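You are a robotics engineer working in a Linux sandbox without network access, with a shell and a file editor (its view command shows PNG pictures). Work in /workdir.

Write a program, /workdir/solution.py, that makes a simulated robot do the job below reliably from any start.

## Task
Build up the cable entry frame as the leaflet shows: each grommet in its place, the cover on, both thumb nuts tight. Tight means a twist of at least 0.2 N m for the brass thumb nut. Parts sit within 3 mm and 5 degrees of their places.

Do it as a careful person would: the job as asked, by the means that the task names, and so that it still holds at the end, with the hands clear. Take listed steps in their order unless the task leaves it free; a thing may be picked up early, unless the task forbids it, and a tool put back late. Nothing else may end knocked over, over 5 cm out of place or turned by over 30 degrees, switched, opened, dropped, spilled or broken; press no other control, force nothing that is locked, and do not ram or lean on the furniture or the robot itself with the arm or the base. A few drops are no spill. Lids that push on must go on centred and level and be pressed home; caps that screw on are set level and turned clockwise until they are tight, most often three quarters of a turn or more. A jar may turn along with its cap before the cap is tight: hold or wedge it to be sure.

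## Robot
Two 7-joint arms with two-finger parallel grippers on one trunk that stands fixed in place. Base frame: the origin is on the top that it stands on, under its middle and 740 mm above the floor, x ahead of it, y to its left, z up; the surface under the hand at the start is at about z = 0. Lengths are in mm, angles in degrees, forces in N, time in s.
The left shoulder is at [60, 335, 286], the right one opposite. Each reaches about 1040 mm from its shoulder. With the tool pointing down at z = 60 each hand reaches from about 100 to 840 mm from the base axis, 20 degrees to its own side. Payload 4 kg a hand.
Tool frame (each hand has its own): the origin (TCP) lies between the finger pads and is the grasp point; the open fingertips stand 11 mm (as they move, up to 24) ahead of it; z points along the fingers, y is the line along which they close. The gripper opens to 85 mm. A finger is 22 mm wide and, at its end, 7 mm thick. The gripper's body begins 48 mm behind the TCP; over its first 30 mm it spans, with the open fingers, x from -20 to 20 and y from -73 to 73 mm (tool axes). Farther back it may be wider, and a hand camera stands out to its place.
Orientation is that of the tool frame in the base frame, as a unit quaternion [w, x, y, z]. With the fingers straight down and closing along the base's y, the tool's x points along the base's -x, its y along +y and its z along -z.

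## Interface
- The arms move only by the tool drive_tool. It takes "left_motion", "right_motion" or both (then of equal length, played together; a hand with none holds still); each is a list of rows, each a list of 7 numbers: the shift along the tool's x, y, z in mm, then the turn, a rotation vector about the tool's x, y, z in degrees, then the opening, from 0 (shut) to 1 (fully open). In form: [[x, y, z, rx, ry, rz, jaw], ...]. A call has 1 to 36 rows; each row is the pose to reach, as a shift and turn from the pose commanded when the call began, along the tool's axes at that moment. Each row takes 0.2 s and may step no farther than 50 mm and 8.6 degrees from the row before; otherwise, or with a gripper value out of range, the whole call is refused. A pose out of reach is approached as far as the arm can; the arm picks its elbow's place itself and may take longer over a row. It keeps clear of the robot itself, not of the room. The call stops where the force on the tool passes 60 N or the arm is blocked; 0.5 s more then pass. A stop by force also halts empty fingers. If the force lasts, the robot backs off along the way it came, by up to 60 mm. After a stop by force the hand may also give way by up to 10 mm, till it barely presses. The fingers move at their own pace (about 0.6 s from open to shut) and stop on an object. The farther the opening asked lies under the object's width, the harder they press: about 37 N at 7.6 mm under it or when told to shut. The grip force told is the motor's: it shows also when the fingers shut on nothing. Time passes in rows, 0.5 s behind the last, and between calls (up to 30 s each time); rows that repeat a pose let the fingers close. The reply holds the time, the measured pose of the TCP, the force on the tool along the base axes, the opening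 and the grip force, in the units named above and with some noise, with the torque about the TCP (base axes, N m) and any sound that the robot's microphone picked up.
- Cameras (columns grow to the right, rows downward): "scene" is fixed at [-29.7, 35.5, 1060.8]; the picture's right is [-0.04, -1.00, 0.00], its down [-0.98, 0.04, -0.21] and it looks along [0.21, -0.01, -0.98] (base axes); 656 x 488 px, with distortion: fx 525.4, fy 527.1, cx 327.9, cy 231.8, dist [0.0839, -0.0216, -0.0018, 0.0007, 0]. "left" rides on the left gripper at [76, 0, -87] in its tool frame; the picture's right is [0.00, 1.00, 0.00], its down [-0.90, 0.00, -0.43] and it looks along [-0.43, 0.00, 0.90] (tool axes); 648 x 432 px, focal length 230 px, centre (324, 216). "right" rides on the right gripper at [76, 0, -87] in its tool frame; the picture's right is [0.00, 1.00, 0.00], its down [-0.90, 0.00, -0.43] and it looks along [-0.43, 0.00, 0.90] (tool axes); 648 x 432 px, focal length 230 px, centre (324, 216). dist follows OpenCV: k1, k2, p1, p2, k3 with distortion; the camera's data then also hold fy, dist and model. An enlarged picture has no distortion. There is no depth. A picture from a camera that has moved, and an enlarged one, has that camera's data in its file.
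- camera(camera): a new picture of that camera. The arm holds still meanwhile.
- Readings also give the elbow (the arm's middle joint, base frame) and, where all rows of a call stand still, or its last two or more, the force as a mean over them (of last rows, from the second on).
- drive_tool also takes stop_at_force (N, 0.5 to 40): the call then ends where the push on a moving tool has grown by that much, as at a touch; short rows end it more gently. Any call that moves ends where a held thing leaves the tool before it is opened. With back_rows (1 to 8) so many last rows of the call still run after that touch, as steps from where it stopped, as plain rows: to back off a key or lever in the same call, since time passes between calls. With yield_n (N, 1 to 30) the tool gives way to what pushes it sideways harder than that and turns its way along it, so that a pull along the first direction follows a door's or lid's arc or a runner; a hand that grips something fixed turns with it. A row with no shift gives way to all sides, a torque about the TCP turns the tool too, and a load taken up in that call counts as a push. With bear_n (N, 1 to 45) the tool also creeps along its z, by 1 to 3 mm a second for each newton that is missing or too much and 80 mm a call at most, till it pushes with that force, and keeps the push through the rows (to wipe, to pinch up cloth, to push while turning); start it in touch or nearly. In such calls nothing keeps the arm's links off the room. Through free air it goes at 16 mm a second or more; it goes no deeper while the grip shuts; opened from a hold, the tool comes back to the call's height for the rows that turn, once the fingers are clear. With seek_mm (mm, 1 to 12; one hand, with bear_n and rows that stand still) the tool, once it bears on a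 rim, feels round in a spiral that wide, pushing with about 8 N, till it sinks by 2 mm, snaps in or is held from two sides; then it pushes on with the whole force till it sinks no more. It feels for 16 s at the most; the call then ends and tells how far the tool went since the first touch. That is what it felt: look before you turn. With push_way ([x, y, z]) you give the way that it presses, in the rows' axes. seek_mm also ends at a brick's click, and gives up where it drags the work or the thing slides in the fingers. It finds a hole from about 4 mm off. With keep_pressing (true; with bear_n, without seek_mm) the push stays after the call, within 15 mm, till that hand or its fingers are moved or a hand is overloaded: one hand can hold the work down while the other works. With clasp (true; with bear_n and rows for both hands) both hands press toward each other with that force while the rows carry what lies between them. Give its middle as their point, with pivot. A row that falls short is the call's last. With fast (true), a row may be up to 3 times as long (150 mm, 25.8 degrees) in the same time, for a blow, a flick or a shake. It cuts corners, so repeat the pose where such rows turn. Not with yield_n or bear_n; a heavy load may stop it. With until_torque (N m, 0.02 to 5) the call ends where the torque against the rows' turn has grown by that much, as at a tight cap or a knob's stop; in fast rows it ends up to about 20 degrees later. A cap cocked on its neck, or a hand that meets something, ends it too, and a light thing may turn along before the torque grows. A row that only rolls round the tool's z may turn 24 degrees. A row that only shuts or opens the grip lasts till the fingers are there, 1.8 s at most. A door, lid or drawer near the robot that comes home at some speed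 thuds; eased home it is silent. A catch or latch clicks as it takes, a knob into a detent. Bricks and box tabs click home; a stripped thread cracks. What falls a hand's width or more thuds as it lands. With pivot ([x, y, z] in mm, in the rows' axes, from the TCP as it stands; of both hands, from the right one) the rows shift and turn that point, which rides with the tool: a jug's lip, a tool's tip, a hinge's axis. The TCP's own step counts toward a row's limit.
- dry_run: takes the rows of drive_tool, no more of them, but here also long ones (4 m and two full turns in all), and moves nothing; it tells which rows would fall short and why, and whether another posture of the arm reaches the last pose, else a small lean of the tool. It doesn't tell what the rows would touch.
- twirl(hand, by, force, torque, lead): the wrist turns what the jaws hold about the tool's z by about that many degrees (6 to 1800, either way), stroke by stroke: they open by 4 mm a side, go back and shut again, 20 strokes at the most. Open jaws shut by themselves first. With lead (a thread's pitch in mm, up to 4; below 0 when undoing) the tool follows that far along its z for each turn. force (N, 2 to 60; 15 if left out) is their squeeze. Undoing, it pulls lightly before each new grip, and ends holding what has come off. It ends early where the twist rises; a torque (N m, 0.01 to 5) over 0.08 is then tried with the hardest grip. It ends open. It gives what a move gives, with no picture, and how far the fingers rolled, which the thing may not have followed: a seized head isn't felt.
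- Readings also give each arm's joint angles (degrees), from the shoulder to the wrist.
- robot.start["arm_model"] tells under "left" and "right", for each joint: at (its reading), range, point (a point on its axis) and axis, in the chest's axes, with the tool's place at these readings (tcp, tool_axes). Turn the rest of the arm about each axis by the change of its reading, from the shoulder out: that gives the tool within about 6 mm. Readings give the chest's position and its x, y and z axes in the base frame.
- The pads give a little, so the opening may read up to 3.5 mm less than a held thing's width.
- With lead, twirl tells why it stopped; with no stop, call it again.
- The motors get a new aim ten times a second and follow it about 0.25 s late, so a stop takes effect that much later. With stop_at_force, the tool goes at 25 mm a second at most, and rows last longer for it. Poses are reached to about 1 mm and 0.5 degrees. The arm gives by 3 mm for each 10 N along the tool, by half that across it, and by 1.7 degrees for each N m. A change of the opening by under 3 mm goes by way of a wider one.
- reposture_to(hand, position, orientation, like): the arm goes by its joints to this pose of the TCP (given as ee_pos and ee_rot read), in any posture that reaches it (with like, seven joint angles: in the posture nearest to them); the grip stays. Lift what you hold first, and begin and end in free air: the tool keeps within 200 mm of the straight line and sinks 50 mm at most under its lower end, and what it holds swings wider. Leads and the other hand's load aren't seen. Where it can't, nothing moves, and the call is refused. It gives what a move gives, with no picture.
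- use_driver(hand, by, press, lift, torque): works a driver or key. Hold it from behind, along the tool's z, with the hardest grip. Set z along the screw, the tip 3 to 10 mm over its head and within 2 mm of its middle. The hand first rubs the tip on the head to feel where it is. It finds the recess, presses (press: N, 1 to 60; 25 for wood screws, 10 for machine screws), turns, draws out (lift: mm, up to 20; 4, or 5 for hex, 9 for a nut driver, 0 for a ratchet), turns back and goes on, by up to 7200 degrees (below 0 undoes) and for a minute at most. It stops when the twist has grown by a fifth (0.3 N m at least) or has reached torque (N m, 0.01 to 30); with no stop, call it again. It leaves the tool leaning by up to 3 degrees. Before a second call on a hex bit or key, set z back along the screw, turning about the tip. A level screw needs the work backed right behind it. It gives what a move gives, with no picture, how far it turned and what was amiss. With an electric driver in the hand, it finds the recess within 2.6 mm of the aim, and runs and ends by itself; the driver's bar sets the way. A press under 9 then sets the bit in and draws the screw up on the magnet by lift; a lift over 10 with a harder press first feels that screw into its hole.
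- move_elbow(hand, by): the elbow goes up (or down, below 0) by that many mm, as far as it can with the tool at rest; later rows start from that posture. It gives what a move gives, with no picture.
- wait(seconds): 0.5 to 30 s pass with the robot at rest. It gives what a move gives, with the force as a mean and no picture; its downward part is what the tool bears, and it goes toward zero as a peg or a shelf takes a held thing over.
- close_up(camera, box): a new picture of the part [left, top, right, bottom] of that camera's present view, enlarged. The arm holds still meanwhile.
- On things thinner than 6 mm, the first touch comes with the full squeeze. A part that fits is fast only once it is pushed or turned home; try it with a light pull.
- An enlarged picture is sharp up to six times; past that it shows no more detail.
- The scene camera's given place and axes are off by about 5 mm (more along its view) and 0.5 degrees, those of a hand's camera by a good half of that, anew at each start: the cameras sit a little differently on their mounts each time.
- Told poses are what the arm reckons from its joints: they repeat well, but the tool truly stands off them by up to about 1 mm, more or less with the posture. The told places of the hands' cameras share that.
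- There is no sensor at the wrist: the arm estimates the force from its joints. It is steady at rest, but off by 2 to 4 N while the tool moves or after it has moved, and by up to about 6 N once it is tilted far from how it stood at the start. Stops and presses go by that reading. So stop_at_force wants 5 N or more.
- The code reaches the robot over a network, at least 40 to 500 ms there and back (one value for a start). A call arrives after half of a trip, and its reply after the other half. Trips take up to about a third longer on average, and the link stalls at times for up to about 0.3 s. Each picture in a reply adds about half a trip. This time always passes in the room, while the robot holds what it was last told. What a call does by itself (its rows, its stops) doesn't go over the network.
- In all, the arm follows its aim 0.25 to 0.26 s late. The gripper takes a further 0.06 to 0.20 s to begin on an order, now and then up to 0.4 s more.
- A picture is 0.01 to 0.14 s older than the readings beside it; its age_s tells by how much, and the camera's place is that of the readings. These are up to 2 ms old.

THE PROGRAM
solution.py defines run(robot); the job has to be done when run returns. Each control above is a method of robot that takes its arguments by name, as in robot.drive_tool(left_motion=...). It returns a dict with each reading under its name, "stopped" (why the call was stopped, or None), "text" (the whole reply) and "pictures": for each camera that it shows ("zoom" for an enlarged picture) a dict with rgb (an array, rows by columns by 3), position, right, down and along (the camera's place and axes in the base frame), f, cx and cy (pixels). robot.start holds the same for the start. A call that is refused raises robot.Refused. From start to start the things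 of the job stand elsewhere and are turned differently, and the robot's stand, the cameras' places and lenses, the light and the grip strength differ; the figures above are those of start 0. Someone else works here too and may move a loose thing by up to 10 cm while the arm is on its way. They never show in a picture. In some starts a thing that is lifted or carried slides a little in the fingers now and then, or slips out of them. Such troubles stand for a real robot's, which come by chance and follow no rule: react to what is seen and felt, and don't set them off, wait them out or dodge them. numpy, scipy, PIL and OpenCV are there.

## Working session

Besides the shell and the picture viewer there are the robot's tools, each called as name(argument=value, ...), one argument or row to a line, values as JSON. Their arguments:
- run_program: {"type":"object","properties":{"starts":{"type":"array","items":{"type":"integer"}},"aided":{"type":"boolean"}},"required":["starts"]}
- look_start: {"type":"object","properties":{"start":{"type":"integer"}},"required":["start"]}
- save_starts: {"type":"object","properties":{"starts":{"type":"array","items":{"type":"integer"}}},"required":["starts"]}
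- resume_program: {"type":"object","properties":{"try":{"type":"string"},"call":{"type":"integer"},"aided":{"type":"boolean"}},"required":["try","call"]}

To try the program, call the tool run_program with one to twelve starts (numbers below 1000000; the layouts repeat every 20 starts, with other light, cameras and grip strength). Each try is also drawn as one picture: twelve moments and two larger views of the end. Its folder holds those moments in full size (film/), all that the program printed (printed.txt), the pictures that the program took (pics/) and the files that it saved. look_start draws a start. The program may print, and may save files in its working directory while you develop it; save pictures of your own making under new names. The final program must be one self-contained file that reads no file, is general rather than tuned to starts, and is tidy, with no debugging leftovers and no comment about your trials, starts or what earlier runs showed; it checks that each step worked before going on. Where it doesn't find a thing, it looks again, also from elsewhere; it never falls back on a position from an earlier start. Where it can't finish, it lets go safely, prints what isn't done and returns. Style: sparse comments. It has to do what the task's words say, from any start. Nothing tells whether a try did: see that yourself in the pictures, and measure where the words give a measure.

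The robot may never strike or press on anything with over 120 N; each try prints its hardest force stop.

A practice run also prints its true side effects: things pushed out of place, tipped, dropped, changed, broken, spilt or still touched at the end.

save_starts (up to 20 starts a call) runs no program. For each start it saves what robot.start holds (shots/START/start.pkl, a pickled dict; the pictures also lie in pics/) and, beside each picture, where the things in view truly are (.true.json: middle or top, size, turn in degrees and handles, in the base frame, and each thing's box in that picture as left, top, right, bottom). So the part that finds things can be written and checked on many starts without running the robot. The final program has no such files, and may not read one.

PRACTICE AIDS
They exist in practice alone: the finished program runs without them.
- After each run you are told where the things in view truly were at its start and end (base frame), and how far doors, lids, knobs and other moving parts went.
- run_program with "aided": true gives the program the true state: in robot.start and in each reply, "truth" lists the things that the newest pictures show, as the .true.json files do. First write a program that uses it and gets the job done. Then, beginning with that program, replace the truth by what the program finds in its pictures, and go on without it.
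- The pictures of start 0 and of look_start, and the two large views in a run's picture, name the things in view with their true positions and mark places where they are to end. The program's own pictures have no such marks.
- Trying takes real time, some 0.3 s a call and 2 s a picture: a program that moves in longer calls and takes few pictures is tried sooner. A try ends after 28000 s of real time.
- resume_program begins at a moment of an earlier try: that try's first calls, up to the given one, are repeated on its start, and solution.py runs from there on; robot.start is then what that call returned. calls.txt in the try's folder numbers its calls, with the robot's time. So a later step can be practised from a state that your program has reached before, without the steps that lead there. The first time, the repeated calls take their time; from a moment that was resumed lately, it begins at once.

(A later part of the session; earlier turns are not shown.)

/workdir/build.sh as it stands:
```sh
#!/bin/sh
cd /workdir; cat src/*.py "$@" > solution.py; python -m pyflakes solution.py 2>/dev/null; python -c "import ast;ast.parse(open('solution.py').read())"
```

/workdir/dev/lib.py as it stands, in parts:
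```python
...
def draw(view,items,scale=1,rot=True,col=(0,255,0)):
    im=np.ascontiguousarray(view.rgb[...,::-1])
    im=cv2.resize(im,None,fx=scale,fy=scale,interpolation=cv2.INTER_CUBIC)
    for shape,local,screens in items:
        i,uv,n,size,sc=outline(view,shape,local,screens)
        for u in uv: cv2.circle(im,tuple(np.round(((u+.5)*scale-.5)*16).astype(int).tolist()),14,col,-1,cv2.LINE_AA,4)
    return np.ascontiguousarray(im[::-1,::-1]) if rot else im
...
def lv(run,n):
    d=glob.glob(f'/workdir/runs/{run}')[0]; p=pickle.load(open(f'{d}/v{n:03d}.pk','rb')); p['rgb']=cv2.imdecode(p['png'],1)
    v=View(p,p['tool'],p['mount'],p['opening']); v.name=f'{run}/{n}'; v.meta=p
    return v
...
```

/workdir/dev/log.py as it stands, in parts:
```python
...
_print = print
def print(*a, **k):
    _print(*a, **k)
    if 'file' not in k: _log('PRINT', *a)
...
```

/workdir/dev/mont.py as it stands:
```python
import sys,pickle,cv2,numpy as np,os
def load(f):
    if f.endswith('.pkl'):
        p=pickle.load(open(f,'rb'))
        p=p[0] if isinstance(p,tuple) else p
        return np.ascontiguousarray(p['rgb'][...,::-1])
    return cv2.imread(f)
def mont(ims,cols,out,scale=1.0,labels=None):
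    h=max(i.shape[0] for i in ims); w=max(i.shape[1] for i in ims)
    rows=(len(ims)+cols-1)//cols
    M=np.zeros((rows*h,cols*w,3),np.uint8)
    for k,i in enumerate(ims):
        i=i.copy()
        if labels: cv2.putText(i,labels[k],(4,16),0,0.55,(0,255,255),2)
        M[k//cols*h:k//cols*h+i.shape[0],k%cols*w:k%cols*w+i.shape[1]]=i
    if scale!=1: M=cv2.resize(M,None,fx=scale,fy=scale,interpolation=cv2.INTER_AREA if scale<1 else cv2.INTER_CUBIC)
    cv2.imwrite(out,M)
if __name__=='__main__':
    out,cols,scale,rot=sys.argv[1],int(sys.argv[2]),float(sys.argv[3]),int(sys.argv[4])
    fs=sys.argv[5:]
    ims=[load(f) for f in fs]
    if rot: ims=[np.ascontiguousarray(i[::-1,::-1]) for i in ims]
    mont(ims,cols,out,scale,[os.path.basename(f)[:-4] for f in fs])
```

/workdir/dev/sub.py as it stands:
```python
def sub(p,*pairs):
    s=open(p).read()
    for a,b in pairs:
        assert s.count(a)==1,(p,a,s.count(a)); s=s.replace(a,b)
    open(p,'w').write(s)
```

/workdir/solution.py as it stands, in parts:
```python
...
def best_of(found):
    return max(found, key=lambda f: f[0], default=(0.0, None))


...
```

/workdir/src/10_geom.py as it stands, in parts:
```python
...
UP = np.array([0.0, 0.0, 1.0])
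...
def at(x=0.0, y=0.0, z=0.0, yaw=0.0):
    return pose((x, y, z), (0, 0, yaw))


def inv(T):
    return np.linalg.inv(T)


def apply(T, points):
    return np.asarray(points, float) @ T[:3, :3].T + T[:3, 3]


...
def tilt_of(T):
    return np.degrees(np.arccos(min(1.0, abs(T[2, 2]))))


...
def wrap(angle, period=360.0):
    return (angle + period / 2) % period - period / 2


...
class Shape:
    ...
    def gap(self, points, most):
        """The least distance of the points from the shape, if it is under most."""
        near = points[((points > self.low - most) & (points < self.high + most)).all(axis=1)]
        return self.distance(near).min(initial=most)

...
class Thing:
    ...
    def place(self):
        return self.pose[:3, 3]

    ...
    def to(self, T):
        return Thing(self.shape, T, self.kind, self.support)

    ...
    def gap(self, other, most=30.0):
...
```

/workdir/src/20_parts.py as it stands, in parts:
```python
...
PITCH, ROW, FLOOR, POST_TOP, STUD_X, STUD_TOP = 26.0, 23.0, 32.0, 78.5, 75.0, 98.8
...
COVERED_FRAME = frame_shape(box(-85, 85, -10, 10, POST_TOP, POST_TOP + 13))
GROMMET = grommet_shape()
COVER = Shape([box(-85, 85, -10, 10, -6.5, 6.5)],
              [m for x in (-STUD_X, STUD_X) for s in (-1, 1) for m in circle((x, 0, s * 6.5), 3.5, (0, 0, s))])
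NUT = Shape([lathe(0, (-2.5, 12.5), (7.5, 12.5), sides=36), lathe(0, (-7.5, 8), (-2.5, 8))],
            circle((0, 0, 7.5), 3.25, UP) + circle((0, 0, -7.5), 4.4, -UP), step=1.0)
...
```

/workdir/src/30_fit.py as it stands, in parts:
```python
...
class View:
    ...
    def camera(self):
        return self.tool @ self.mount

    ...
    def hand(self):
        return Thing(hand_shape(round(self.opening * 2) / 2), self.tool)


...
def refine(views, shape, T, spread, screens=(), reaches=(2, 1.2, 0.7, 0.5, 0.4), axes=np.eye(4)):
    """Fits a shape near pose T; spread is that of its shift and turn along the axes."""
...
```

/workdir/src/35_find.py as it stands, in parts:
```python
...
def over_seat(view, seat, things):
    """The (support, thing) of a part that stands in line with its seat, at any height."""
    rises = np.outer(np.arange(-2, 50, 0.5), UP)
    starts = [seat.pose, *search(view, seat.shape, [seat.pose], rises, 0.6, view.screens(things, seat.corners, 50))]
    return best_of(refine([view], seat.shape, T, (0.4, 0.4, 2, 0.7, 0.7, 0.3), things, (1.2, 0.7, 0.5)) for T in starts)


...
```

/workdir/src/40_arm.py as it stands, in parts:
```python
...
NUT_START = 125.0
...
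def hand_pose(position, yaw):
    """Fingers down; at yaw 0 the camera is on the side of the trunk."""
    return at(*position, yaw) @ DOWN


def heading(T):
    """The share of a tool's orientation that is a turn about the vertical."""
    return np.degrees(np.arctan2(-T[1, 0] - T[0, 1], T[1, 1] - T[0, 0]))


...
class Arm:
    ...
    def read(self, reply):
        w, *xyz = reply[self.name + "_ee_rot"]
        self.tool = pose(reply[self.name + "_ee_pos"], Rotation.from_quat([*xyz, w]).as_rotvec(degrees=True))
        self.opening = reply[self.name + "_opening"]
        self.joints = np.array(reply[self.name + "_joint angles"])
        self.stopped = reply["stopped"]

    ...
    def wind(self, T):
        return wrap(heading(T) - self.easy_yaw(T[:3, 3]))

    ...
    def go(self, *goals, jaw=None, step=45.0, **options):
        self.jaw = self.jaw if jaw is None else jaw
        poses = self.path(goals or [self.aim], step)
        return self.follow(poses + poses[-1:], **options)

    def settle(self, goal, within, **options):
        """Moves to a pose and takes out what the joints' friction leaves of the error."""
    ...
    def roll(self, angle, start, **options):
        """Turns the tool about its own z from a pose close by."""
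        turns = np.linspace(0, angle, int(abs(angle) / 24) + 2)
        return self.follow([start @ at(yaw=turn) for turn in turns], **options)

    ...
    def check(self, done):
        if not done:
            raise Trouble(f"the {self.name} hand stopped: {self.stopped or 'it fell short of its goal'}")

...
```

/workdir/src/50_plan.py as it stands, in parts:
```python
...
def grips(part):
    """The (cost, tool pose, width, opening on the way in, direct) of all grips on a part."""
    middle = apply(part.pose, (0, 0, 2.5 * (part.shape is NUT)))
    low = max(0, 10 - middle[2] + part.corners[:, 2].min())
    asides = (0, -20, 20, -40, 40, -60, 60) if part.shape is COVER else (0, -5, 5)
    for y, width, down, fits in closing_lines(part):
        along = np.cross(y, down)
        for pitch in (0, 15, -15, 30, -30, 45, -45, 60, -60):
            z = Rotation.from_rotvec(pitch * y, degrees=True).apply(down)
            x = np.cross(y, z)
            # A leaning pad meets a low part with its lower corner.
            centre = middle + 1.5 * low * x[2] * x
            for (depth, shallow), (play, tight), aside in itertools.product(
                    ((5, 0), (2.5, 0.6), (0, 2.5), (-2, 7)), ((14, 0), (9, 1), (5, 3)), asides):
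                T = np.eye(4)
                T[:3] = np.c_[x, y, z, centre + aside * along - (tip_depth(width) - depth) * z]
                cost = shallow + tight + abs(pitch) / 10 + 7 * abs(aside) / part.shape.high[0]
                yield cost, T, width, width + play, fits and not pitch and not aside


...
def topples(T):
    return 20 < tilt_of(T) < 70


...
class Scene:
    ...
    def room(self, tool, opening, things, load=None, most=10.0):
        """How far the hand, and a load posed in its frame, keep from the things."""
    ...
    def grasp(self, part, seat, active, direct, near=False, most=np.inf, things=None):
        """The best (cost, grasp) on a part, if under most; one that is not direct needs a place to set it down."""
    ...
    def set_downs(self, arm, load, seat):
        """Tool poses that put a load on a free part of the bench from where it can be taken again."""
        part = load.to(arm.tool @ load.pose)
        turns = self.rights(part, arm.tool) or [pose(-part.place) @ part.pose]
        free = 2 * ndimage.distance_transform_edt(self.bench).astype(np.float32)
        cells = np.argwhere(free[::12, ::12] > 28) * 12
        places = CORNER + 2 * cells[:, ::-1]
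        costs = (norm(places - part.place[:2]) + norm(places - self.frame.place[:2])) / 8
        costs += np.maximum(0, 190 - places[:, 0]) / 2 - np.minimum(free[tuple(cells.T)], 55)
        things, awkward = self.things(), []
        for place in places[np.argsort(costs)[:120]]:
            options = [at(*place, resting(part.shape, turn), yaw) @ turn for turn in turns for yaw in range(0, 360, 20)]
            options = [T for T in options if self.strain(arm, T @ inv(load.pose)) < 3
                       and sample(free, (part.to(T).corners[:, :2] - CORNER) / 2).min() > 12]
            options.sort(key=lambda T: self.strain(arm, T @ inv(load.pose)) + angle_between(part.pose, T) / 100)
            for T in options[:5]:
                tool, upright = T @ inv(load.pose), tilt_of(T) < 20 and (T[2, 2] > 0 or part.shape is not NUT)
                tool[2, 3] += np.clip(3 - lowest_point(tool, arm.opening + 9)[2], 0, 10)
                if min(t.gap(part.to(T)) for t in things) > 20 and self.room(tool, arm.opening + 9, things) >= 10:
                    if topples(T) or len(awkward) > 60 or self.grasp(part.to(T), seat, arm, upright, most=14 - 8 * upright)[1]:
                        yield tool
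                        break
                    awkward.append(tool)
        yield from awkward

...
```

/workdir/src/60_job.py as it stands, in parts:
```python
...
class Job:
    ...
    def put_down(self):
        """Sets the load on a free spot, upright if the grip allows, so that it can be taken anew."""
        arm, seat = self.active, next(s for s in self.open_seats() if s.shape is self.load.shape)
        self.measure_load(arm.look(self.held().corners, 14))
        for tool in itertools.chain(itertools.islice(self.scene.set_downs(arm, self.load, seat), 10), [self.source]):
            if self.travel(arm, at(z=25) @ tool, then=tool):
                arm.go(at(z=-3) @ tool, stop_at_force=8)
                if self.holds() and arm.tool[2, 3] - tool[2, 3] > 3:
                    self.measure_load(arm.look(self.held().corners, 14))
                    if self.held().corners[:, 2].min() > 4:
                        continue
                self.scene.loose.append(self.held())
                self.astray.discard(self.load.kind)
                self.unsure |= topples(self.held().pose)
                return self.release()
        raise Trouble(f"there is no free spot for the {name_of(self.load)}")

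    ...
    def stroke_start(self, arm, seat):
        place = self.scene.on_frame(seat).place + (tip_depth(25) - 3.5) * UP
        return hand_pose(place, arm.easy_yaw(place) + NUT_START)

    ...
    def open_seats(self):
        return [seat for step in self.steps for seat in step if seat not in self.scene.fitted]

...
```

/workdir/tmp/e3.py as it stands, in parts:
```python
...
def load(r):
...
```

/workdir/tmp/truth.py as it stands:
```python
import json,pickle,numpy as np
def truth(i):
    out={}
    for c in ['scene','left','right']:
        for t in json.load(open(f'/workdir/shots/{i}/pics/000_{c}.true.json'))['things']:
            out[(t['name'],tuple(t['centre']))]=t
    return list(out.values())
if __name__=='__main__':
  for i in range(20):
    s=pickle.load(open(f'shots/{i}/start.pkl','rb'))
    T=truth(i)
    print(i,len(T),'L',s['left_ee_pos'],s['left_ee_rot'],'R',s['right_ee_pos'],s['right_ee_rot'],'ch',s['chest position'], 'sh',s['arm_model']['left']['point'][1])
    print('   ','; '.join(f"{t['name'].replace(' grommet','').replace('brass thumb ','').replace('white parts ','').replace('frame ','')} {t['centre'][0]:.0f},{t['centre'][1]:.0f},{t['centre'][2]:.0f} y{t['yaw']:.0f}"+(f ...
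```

```bash
cd /workdir; cat > tmp/ed.py <<'E'
exec(open('dev/sub.py').read())
sub('src/50_plan.py',
('''    middle = apply(part.pose, (0, 0, 2.5 * (part.shape is NUT)))
''','''    # A cover on its side is held high, so that its edge meets the bench before a finger does when it is tipped over.
    middle = apply(part.pose, (0, 0, 2.5 * (part.shape is NUT))) + 7 * UP * (part.shape is COVER and tilt_of(part.pose) > 70)
'''))
sub('src/60_job.py',('''arm.go(at(z=-3) @ tool, stop_at_force=8)''','''arm.go(at(z=-4) @ tool, stop_at_force=8)'''))
E
python tmp/ed.py; ls dev shots | head -40; awk '$0 ~ /48[0-9]\.|49[0-9]\./' runs/022_start83/calls.txt | head -12; head -3 runs/022_start83/calls.txt
```

```text
dev:
base0.py
dbg.py
drop.py
exp.py
exp2.py
exp_nut.py
lib.py
log.py
mont.py
sub.py
tri.py

shots:
0
1
10
11
12
13
14
15
16
17
18
19
2
3
4
5
6
7
8
9
258 480.0 s drive_tool
259 482.4 s drive_tool
260 484.1 s drive_tool
261 485.7 s drive_tool
262 486.0 s dry_run
263 489.2 s drive_tool
264 490.6 s drive_tool
265 492.2 s drive_tool
266 492.6 s dry_run
267 497.6 s drive_tool
268 497.8 s close_up
269 498.2 s close_up
1 0.2 s dry_run
2 4.3 s drive_tool
3 6.6 s drive_tool
```

```bash
cd /workdir; cat > dev/resume.py <<'E'

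import os as _os
N_FITTED, STOP_AT = int(open('/workdir/dev/resume.txt').read().split()[0]), int(open('/workdir/dev/resume.txt').read().split()[1])
E
python - <<'E'
import pickle
s=pickle.load(open('/workdir/shots/3/start.pkl','rb'))
am=s['arm_model']
import numpy as np
pts={h:{'point':np.array(am[h]['point']).tolist()} for h in ('left','right')}
open('/workdir/dev/resume.py','w').write(f'''
N_FITTED, STOP_AT = 10, 11
_run0 = run
def run(robot):
    st = robot.start
    _print('start keys', [k for k in st if not k.startswith(('left', 'right'))], list(st.get('pictures', {{}})))
    st.setdefault('arm_model', {pts!r}); st.setdefault('chest position', {list(map(float,s['chest position']))!r})
    st.setdefault('pictures', {{}})
    for h in ('left', 'right'):
        if h not in st['pictures']: st['pictures'][h] = robot.camera(camera=h)['pictures'][h]
    _run0(robot)
def _ainit(self, robot, name, f=Arm.__init__):
    f(self, robot, name)
    self.home = hand_pose((435, self.side * 147, 360), 0)
    self.home_joints = np.array({list(map(float,s['left_joint angles']))!r} if name == 'left' else {list(map(float,s['right_joint angles']))!r})
Arm.__init__ = _ainit
def _prepare(self, f=Job.prepare):
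    f(self); self.scene.fitted = [s for step in self.steps for s in step][:N_FITTED]; self.unsure = True
    self.scene.loose = [p for p in self.scene.loose if p.shape is not GROMMET or N_FITTED < 10]
Job.prepare = _prepare
def _open(self, f=Job.open_seats):
    return [] if len(self.scene.fitted) >= STOP_AT else f(self)
Job.open_seats = _open
DEV_FINAL = False
''')
E
./build.sh dev/log.py dev/resume.py
```

```text
(no output)
```

resume_program(
  try="022_start83",
  call=267,
)

```text
start 83: the program ran to its end; ended at 760 s after 144 calls; force stops 0; side effects: none; picture: runs/023_start83/film.png
truly, at the start (base frame, mm): grey grommet middle [208.0, -126.0, 12.0], turned 4.0 degrees; blue grommet middle [173.0, -49.0, 12.0], turned -125.0 degrees; black grommet middle [437.0, -19.0, 12.0], turned 69.0 degrees; grey grommet middle [229.0, 335.0, 16.0], turned -150.0 degrees; red grommet middle [421.0, 103.0, 12.0], turned 15.0 degrees; green grommet middle [248.0, 270.0, 16.0], turned -128.0 degrees; red grommet middle [340.0, 137.0, 12.0], turned -161.0 degrees; grey grommet middle [184.0, 115.0, 12.0], turned 111.0 degrees; blue grommet middle [238.0, -40.0, 12.0], turned -3.0 degrees; black grommet middle [418.0, 36.0, 12.0], turned 95.0 degrees; frame cover middle [430.0, 342.0, 7.0], turned -97.0 degrees; brass thumb nut middle [425.0, -209.0, 8.0], turned -150.0 degrees; brass thumb nut middle [357.0, -415.0, 8.0], turned -81.0 degrees; leaflet middle [572.0, -69.0, 133.0], turned -92.0 degrees; white parts tray middle [310.0, -245.0, 6.0], turned -90.0 degrees; white parts tray middle [280.0, 273.0, 6.0], turned -89.0 degrees
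truly, at the end (base frame, mm): grey grommet middle [310.0, 42.0, 44.0], turned 90.0 degrees; blue grommet middle [310.0, -36.0, 67.0], turned -90.0 degrees; black grommet middle [310.0, -62.0, 67.0], turned 90.0 degrees; grey grommet middle [310.0, -10.0, 67.0], turned -90.0 degrees; red grommet middle [310.0, -62.0, 44.0], turned -90.0 degrees; green grommet middle [310.0, 42.0, 67.0], turned -90.0 degrees; red grommet middle [310.0, 16.0, 67.0], turned -90.0 degrees; grey grommet middle [310.0, -36.0, 44.0], turned 90.0 degrees; blue grommet middle [310.0, 16.0, 44.0], turned -90.0 degrees; black grommet middle [310.0, -10.0, 44.0], turned 90.0 degrees; frame cover middle [310.0, -10.0, 85.0], turned -90.0 degrees; brass thumb nut middle [425.0, -209.0, 8.0], turned -150.0 degrees; brass thumb nut middle [357.0, -415.0, 8.0], turned -81.0 degrees; white parts tray middle [280.0, 273.0, 6.0], turned -89.0 degrees; white parts tray middle [310.0, -245.0, 6.0], turned -90.0 degrees
start keys ['stopped', 'text', 'time_s', 'chest position', 'chest axes', 'pictures', 'arm_model'] []
Looking again: the frame or the leaflet is not seen
Looking again: the frame or the leaflet is not seen
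The leaflet shows, from the mark on: bottom row grey blue black grey red - top row green red grey blue black
Done: all grommets are in place, the cover is on and both nuts are tight.
t 760 cpu 84 looks 44 mem 320
```

```bash
cd /workdir; W=215 tmp/L 023_start83 560 760 | grep -v "recognise\|over_seat\|park\|clear_hand" | tail -22; grep -A12 "> put_down" runs/023_start83/log.txt | grep follow | cut -c1-190 | head -4; grep -A8 "look 6[9]\|look 69" runs/022_start78/log.txt | grep "frame" | cut -c1-140 | head -3; cat > tmp/s1.py <<'E'
exec(open('dev/lib.py').read())
v=lv('022_start78',69); m=v.meta
ims=[]
for F in (at(310.9,-61.1,.8,-90.1),at(310,-60.5,0.2,-90)):
    b=inv(v.camera); ims.append(draw(v,[(COVERED_FRAME,b@F,[v.hand()]),(NUT,b@F@at(75,0,99),[v.hand()])]))
    print(refine([v],NUT,F@at(75,0,99),(2,2,2,1,1,.3),[v.hand()])[0],refine([v],NUT,F@at(75,0,99),(2,2,2,1,1,.3),[v.hand()])[1].place)
mont(ims,2,'tmp/a.png')
E
python tmp/s1.py
```

```text
 617.0 50 = shows_mark True
 622.7 50 PRINT The leaflet shows, from the mark on: bottom row grey blue black grey red - top row green red grey blue black
 622.7 51 = choose (<cover [400.1 312.8 10.5] yaw61.4 z[0.0, 1.0, 0.02] s0.89>, <cover [ 0. 0. 85.] yaw0.0 z[0.0, 0.0, 1.0] s1.00>)
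 629.3 52 = look_again <cover [398. 309. 11.5] yaw61.4 z[-0.01, 1.0, 0.0] s1.00>
 629.3 52 > take (<grasp left [[398.1 309.2 37.8] h61.4 [-0. 0.5]] w13 j27 direct=False>, <cover [398. 309. 11.5] yaw61.4 z[-0.01, 1.0, 0.0] s1.00>)
 638.1 52 > put_down ()
 638.1 53 = measure_load [ 0.1 0.1 27.2] lean [ 0.1 -57.3]
 648.3 53 > release ()
 651.2 53 > release (65.00)
 654.3 53 > survey ()
 675.5 81 = survey < [310. -10.1 -0.1] yaw-90.0 z[-0.0, 0.0, 1.0] s1.00>
 675.5 81 = choose (<cover [467.5 223. 6.9] yaw2.5 z[0.0, 0.03, 1.0] s0.94>, <cover [ 0. 0. 85.] yaw0.0 z[0.0, 0.0, 1.0] s1.00>)
 713.9 83 = look_again <cover [467.1 221.7 6.7] yaw2.6 z[-0.0, 0.01, 1.0] s1.00>
 713.9 83 > take (<grasp left [[467.1 221.6 25.9] h-177.4 [-0.4 -0.2]] w20 j34 direct=True>, <cover [467.1 221.7 6.7] yaw2.6 z[-0.0, 0.01, 1.0] s1.00>)
 722.6 83 > insert (<cover [ 0. 0. 85.] yaw0.0 z[0.0, 0.0, 1.0] s1.00>)
 727.7 83 = measure_load [ 0.3 0.1 19.3] lean [0.2 0.1]
 736.9 83 = follow left 2 [[309.4 -9.7 107.3] h90.2 [-0.2 0. ]] err[ 0.1 -0.2 6.2] F[-0.9, -0.7, -0.2] Tz0.12 o20.0 g18.0 q[42, 31, -17, 108, 13, 43, 24] FAILED stopped in row 2 (left hand): the force on the tool ch
 740.2 84 = measure_load [ 0.3 0.2 21.8] lean [0.4 0.1]
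 747.0 84 = insert True
 747.0 84 > release (45.00)
 751.0 84 > release (65.00)
 759.5 84 PRINT Done: all grommets are in place, the cover is on and both nuts are tight.
 646.2    53   = follow left 26 [[467.  239.9  57.9] h-178.0 [47.3  0.4]] err[-0.  -0.2 -0.1] F[0.3, -0.1, -0.8] Tz-0.27 o12.7 g19.6 q[-37, 53, -26, 111, -40, 41, 51]   
 648.3    53   = follow left 2 [[466.6 240.4  30.5] h-178.1 [47.5  0.4]] err[-0.4  0.3  1.5] F[0.5, 0.7, 2.8] Tz-0.25 o12.7 g19.2 q[-37, 57, -26, 111, -40, 38, 54]   
 649.8    53   = follow left 2 [[466.7 240.2  29.3] h-178.1 [47.5  0.4]] err[-0.2 -0.  -0.3] F[1.5, 0.9, 0.9] Tz-0.29 o22.4 g0.2 q[-37, 57, -26, 111, -40, 38, 54]   
 651.2    53   = follow left 3 [[466.4 251.5  69.6] h-178.1 [47.5  0.4]] err[0.1 0.2 0. ] F[-0.2, 0.8, -0.8] Tz-0.43 o21.9 g0.2 q[-38, 51, -26, 111, -39, 44, 50]   
 922.9   116   = measure_frame < [310.9 -61.1   0.8] yaw-90.1 z[0.0, 0.0, 1.0] s1.00>
0.9062660208374419 [ 311.09 -134.31   99.02]
0.902494899106221 [ 311.09 -134.31   99.01]
```

View /workdir/tmp/a.png

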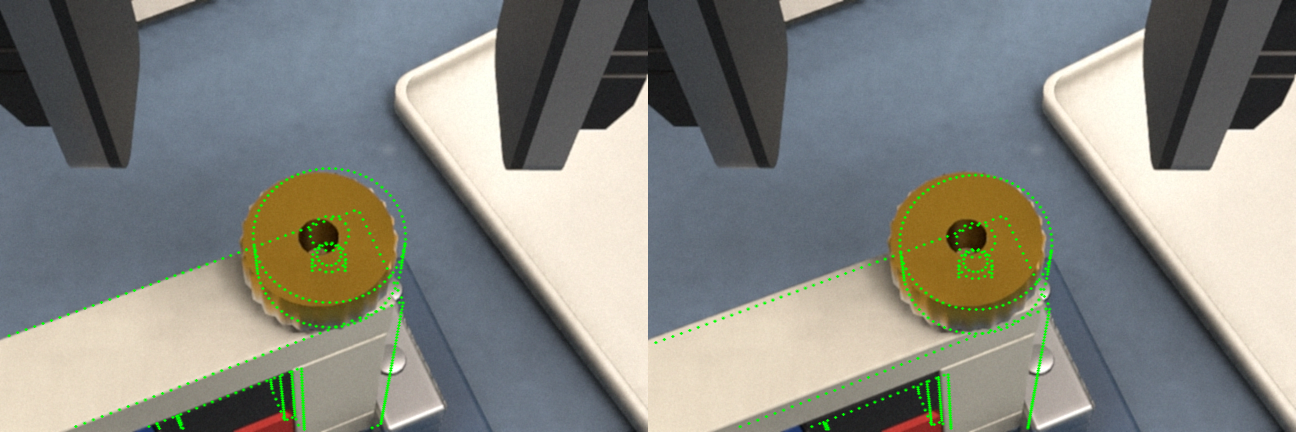

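```bash
cd /workdir; cat > tmp/ed.py <<'E'
exec(open('dev/sub.py').read())
sub('src/35_find.py',
('''    return best_of(refine([view], seat.shape, T, (0.4, 0.4, 2, 0.7, 0.7, 0.3), things, (1.2, 0.7, 0.5)) for T in starts)
''','''    play, reaches = (1.2, (2.5, 1.2, 0.7, 0.5)) if seat.shape is NUT else (0.4, (1.2, 0.7, 0.5))
    return best_of(refine([view], seat.shape, T, (play, play, 2, 0.7, 0.7, 0.3), things, reaches) for T in starts)
'''))
E
python tmp/ed.py; ./build.sh; python -m pyflakes --version; awk 'length>120{print FILENAME":"FNR": "$0}' src/*.py; python - <<'E'
import ast,re
s=open('/workdir/solution.py').read(); t=ast.parse(s)
names=[n.name for n in ast.walk(t) if isinstance(n,(ast.FunctionDef,ast.ClassDef))]+[a.asname or a.name for n in ast.walk(t) if isinstance(n,(ast.Import,ast.ImportFrom)) for a in n.names]+[x.id for n in t.body if isinstance(n,ast.Assign) for x in ast.walk(n.targets[0]) if isinstance(x,ast.Name)]
print([n for n in names if len(re.findall(r'\b'+n+r'\b',s))<2])
E
```

```text
src/50_plan.py:35:     middle = apply(part.pose, (0, 0, 2.5 * (part.shape is NUT))) + 7 * UP * (part.shape is COVER and tilt_of(part.pose) > 70)
src/50_plan.py:133:         return (max(0, 290 - span, span - 620) + max(0, wind - 100)) / 15 + max(0, 12 - bend, bend - 90) / 3 + 15 * again
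src/50_plan.py:139:         tools = [target @ at(yaw=yaw) @ flip @ inv(load.pose) for yaw in range(0, 360, 10 if load.shape is NUT else 180)]
src/50_plan.py:142:         return [T for T in tools[:2] if tilt_of(T) < 12 and self.room(T, opening, self.body + self.furniture, most=1) > 0]
src/50_plan.py:219:                     if topples(T) or len(awkward) > 60 or self.grasp(part.to(T), seat, arm, upright, most=14 - 8 * upright)[1]:
src/60_job.py:177:                   for part in scene.loose if part.place[2] > FLOOR for seat in self.open_seats() if seat.kind == part.kind]
src/60_job.py:203:         for k, (level, leans) in enumerate([(z, (0,)) for z in (ground, floor, ground + 7, ground + 14)] + [(floor, (12, 24))]):
src/60_job.py:378:             arm.check(arm.roll(arm.wind(arm.aim) - NUT_START, arm.aim) and arm.settle(self.stroke_start(arm, seat), 0.6))
['run']
python3.13: No module named pyflakes
```

```bash
cd /workdir; cat > tmp/ed.py <<'E'
exec(open('dev/sub.py').read())
sub('src/50_plan.py',
('''    # A cover on its side is held high, so that its edge meets the bench before a finger does when it is tipped over.
    middle = apply(part.pose, (0, 0, 2.5 * (part.shape is NUT))) + 7 * UP * (part.shape is COVER and tilt_of(part.pose) > 70)
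''','''    middle = apply(part.pose, (0, 0, 2.5 * (part.shape is NUT)))
    if part.shape is COVER and tilt_of(part.pose) > 70:
        middle[2] += 7  # Held high, it meets the bench before a finger does when it is tipped over.
'''),
('''        return (max(0, 290 - span, span - 620) + max(0, wind - 100)) / 15 + max(0, 12 - bend, bend - 90) / 3 + 15 * again
''','''        stretch = max(0, 290 - span, span - 620) + max(0, wind - 100)
        return stretch / 15 + max(0, 12 - bend, bend - 90) / 3 + 15 * again
'''),
('''        tools = [target @ at(yaw=yaw) @ flip @ inv(load.pose) for yaw in range(0, 360, 10 if load.shape is NUT else 180)]
''','''        yaws = range(0, 360, 10 if load.shape is NUT else 180)
        tools = [target @ at(yaw=yaw) @ flip @ inv(load.pose) for yaw in yaws]
'''),
('''        return [T for T in tools[:2] if tilt_of(T) < 12 and self.room(T, opening, self.body + self.furniture, most=1) > 0]
''','''        around = self.body + self.furniture
        return [T for T in tools[:2] if tilt_of(T) < 12 and self.room(T, opening, around, most=1) > 0]
'''),
('''                if min(t.gap(part.to(T)) for t in things) > 20 and self.room(tool, arm.opening + 9, things) >= 10:
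                    if topples(T) or len(awkward) > 60 or self.grasp(part.to(T), seat, arm, upright, most=14 - 8 * upright)[1]:
                        yield tool
                        break
                    awkward.append(tool)
''','''                if min(t.gap(part.to(T)) for t in things) <= 20 or self.room(tool, arm.opening + 9, things) < 10:
                    continue
                most = 6 if upright else 14
                if topples(T) or len(awkward) > 60 or self.grasp(part.to(T), seat, arm, upright, most=most)[1]:
                    yield tool
                    break
                awkward.append(tool)
'''))
sub('src/60_job.py',
('''                  for part in scene.loose if part.place[2] > FLOOR for seat in self.open_seats() if seat.kind == part.kind]
''','''                  for part in scene.loose if part.place[2] > FLOOR
                  for seat in self.open_seats() if seat.kind == part.kind]
'''),
('''        for k, (level, leans) in enumerate([(z, (0,)) for z in (ground, floor, ground + 7, ground + 14)] + [(floor, (12, 24))]):
''','''        ways_to_lie = [(level, (0,)) for level in (ground, floor, ground + 7, ground + 14)] + [(floor, (12, 24))]
        for k, (level, leans) in enumerate(ways_to_lie):
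'''),
('''            arm.check(arm.roll(arm.wind(arm.aim) - NUT_START, arm.aim) and arm.settle(self.stroke_start(arm, seat), 0.6))
''','''            arm.check(arm.roll(arm.wind(arm.aim) - NUT_START, arm.aim))
            arm.check(arm.settle(self.stroke_start(arm, seat), 0.6))
'''))
E
python tmp/ed.py; cat > dev/exp_tight.py <<'E'

def run(robot):
    print(robot.start['text'][-900:])
    arm = min((Arm(robot, n) for n in ('left', 'right')), key=lambda a: a.tool[2, 3])
    def tz():
        r = robot.wait(seconds=1.0); arm.read(r); return r[arm.name + '_torque'][2]
    base = tz(); arm.go(jaw=0); print('open', base, 'shut', tz(), arm.opening)
    h0, start = heading(arm.tool), arm.tool
    for sign in (1, -1):
        out = []
        for k in range(14):
            robot.drive_tool(**{arm.name + '_motion': [[0, 0, 0, 0, 0, sign * (1.0 if k < 8 else 2.0), 0]] * 2})
            t = tz(); out.append('%.1f:%.2f' % (wrap(h0 - heading(arm.tool)), t - base))
        print(sign, ' '.join(out))
E
./build.sh dev/exp_tight.py; for s in 75 79 85; do grep twirl runs/022_start$s/calls.txt | tail -2; done
```

```text
445 856.8 s twirl
451 876.3 s twirl
460 786.8 s twirl
466 807.5 s twirl
452 795.5 s twirl
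458 815.6 s twirl
```

resume_program(
  try="022_start79",
  call=466,
)

```text
start 79: the program ran to its end; ended at 885 s after 59 calls; force stops 0; side effects: ef nut0 is still touched; picture: runs/024_start79/film.png
truly, at the start (base frame, mm): grey grommet middle [166.0, -358.0, 12.0], turned -95.0 degrees; blue grommet middle [429.0, 232.0, 12.0], turned 25.0 degrees; black grommet middle [259.0, 219.0, 16.0], turned -15.0 degrees; grey grommet middle [442.0, 177.0, 12.0], turned -155.0 degrees; red grommet middle [233.0, 16.0, 12.0], turned -56.0 degrees; green grommet middle [85.0, 200.0, 12.0], turned 179.0 degrees; red grommet middle [207.0, -133.0, 12.0], turned -153.0 degrees; grey grommet middle [406.0, 97.0, 12.0], turned -37.0 degrees; blue grommet middle [411.0, -224.0, 12.0], turned 16.0 degrees; black grommet middle [294.0, -435.0, 12.0], turned -135.0 degrees; frame cover middle [413.0, -72.0, 7.0], turned 79.0 degrees; brass thumb nut middle [140.0, -248.0, 8.0], turned 1.0 degrees; brass thumb nut middle [287.0, -406.0, 8.0], turned -91.0 degrees; leaflet middle [568.0, -134.0, 133.0], turned -94.0 degrees; white parts tray middle [310.0, -294.0, 6.0], turned -90.0 degrees; white parts tray middle [310.0, 175.0, 6.0], turned -90.0 degrees
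truly, at the end (base frame, mm): blue grommet middle [310.0, -86.0, 67.0], turned -90.0 degrees; black grommet middle [310.0, -60.0, 44.0], turned -90.0 degrees; grey grommet middle [310.0, -8.0, 44.0], turned -90.0 degrees; red grommet middle [310.0, -34.0, 67.0], turned -90.0 degrees; green grommet middle [310.0, -8.0, 67.0], turned -90.0 degrees; grey grommet middle [310.0, -86.0, 44.0], turned -90.0 degrees; blue grommet middle [310.0, -34.0, 44.0], turned 90.0 degrees; black grommet middle [310.0, -112.0, 67.0], turned -90.0 degrees; frame cover middle [310.0, -60.0, 85.0], turned 90.0 degrees; brass thumb nut middle [310.0, 15.0, 99.0], turned -19.0 degrees; white parts tray middle [310.0, -294.0, 6.0], turned -90.0 degrees; leaflet middle [568.0, -134.0, 133.0], turned -94.0 degrees; white parts tray middle [310.0, 175.0, 6.0], turned -90.0 degrees
time_s: 807.5
left_ee_pos: [311.1, -134.3, 118.9]
left_ee_rot: [0.001, 0.939, 0.344, 0.0]
left_force: [0.9, 1.0, -0.6]
left_mean force: [-0.02, 0.74, -0.59]
left_torque: [-0.01, 0.07, -0.17]
left_opening: 38.4
left_grasp_force: 0.0
left_joint angles: [90.8, 48.9, 53.9, 86.5, -41.7, 66.2, -69.4]
left_elbow: [62.9, 10.2, 559.0]
right_ee_pos: [298.6, -519.8, 330.4]
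right_ee_rot: [-0.001, 0.709, 0.705, -0.001]
right_force: [1.4, -1.0, -0.6]
right_mean force: [1.44, -1.0, -0.68]
right_torque: [0.12, 0.19, 0.04]
right_opening: 85.2
right_grasp_force: 0.0
right_joint angles: [-69.3, 0.7, -30.8, 101.7, 0.5, 77.9, 128.1]
right_elbow: [54.8, -334.0, 707.0]
chest position: [0.2, 0.0, 285.9]
chest axes: [[1.0, 0.0, 0.0], [0.0, 1.0, 0.0], [0.0, 0.0, 1.0]]
fingers rolled: 1.0
strokes: 2
stopped: the twist at the wrist rose to the torque asked for
open -0.17 shut 0.0 25.7
1 1.0:0.16 2.0:0.31 2.9:0.22 4.2:0.22 5.0:0.19 6.1:0.21 6.9:0.20 8.1:0.13 10.1:0.18 12.0:0.10 14.0:0.07 16.3:0.03 18.3:0.10 20.5:0.03
-1 19.6:-0.02 18.3:-0.13 17.4:0.04 16.5:-0.05 15.5:-0.02 14.5:0.05 13.5:-0.10 12.6:-0.07 10.6:-0.11 8.4:0.00 6.1:0.11 4.5:0.15 2.2:0.07 0.3:0.00
```

```bash
cd /workdir; cat > dev/exp_tight.py <<'E'

def run(robot):
    arm = min((Arm(robot, n) for n in ('left', 'right')), key=lambda a: a.tool[2, 3])
    def nut():
        r = robot.camera(camera=arm.name)
        ts = [t for t in r['truth'] if 'nut' in str(t.get('name'))]
        return ts
    print(nut())
    def ang():
        ts = [t for t in nut()]
        return [[v for k, v in t.items() if 'turn' in k or 'yaw' in k] for t in ts]
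    for torque in (0.22, 0.22, 0.3, 0.3, 0.4, 0.4, 0.5, 0.7, 1.0, 1.5):
        r = robot.twirl(hand=arm.name, by=60, force=60, torque=torque)
        print(torque, ang(), r['fingers rolled'], r['strokes'], r['stopped'], r.get('sound'))
E
./build.sh dev/exp_tight.py
```

```text
(no output)
```

resume_program(
  try="022_start79",
  call=466,
  aided=true,
)

```text
start 79: the program ran to its end; ended at 915 s after 21 calls; force stops 0; side effects: none; picture: runs/025_start79/film.png
truly, at the start (base frame, mm): grey grommet middle [166.0, -358.0, 12.0], turned -95.0 degrees; blue grommet middle [429.0, 232.0, 12.0], turned 25.0 degrees; black grommet middle [259.0, 219.0, 16.0], turned -15.0 degrees; grey grommet middle [442.0, 177.0, 12.0], turned -155.0 degrees; red grommet middle [233.0, 16.0, 12.0], turned -56.0 degrees; green grommet middle [85.0, 200.0, 12.0], turned 179.0 degrees; red grommet middle [207.0, -133.0, 12.0], turned -153.0 degrees; grey grommet middle [406.0, 97.0, 12.0], turned -37.0 degrees; blue grommet middle [411.0, -224.0, 12.0], turned 16.0 degrees; black grommet middle [294.0, -435.0, 12.0], turned -135.0 degrees; frame cover middle [413.0, -72.0, 7.0], turned 79.0 degrees; brass thumb nut middle [140.0, -248.0, 8.0], turned 1.0 degrees; brass thumb nut middle [287.0, -406.0, 8.0], turned -91.0 degrees; leaflet middle [568.0, -134.0, 133.0], turned -94.0 degrees; white parts tray middle [310.0, -294.0, 6.0], turned -90.0 degrees; white parts tray middle [310.0, 175.0, 6.0], turned -90.0 degrees
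truly, at the end (base frame, mm): grey grommet middle [310.0, -60.0, 67.0], turned -90.0 degrees; blue grommet middle [310.0, -86.0, 67.0], turned -90.0 degrees; black grommet middle [310.0, -60.0, 44.0], turned -90.0 degrees; grey grommet middle [310.0, -8.0, 44.0], turned -90.0 degrees; red grommet middle [310.0, -34.0, 67.0], turned -90.0 degrees; green grommet middle [310.0, -8.0, 67.0], turned -90.0 degrees; red grommet middle [310.0, -112.0, 44.0], turned -90.0 degrees; grey grommet middle [310.0, -86.0, 44.0], turned -90.0 degrees; blue grommet middle [310.0, -34.0, 44.0], turned 90.0 degrees; black grommet middle [310.0, -112.0, 67.0], turned -90.0 degrees; frame cover middle [310.0, -60.0, 85.0], turned 90.0 degrees; brass thumb nut middle [310.0, -135.0, 99.0], turned 25.0 degrees; brass thumb nut middle [310.0, 15.0, 99.0], turned -19.0 degrees; white parts tray middle [310.0, -294.0, 6.0], turned -90.0 degrees; leaflet middle [568.0, -134.0, 133.0], turned -94.0 degrees; white parts tray middle [310.0, 175.0, 6.0], turned -90.0 degrees
[{'name': 'brass thumb nut', 'centre': [310.0, -135.0, 99.0], 'size': [26.0, 26.0, 15.0], 'yaw': 29.0, 'tilt': 0, 'foot_top_z': [92.0, 107.0]}, {'name': 'brass thumb nut', 'centre': [310.0, 15.0, 99.0], 'size': [26.0, 26.0, 15.0], 'yaw': -19.0, 'tilt': 0, 'foot_top_z': [92.0, 107.0]}]
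0.22 [[29.0], [-19.0]] 0.0 2 the twist at the wrist rose to the torque asked for None
0.22 [[29.0], [-19.0]] 1.0 2 the twist at the wrist rose to the torque asked for None
0.3 [[28.0], [-19.0]] 60.0 1 None None
0.3 [[27.0], [-19.0]] 60.0 1 None None
0.4 [[27.0], [-19.0]] 60.0 1 None None
0.4 [[26.0], [-19.0]] 60.0 1 None None
0.5 [[26.0], [-19.0]] 60.0 1 None None
0.7 [[25.0], [-19.0]] 60.0 1 None None
1.0 [[25.0], [-19.0]] 60.0 1 None None
1.5 [[25.0], [-19.0]] 60.0 1 None None
```

```bash
cd /workdir; ./build.sh dev/log.py; cp -r src bak/src_026
```

```text
(no output)
```

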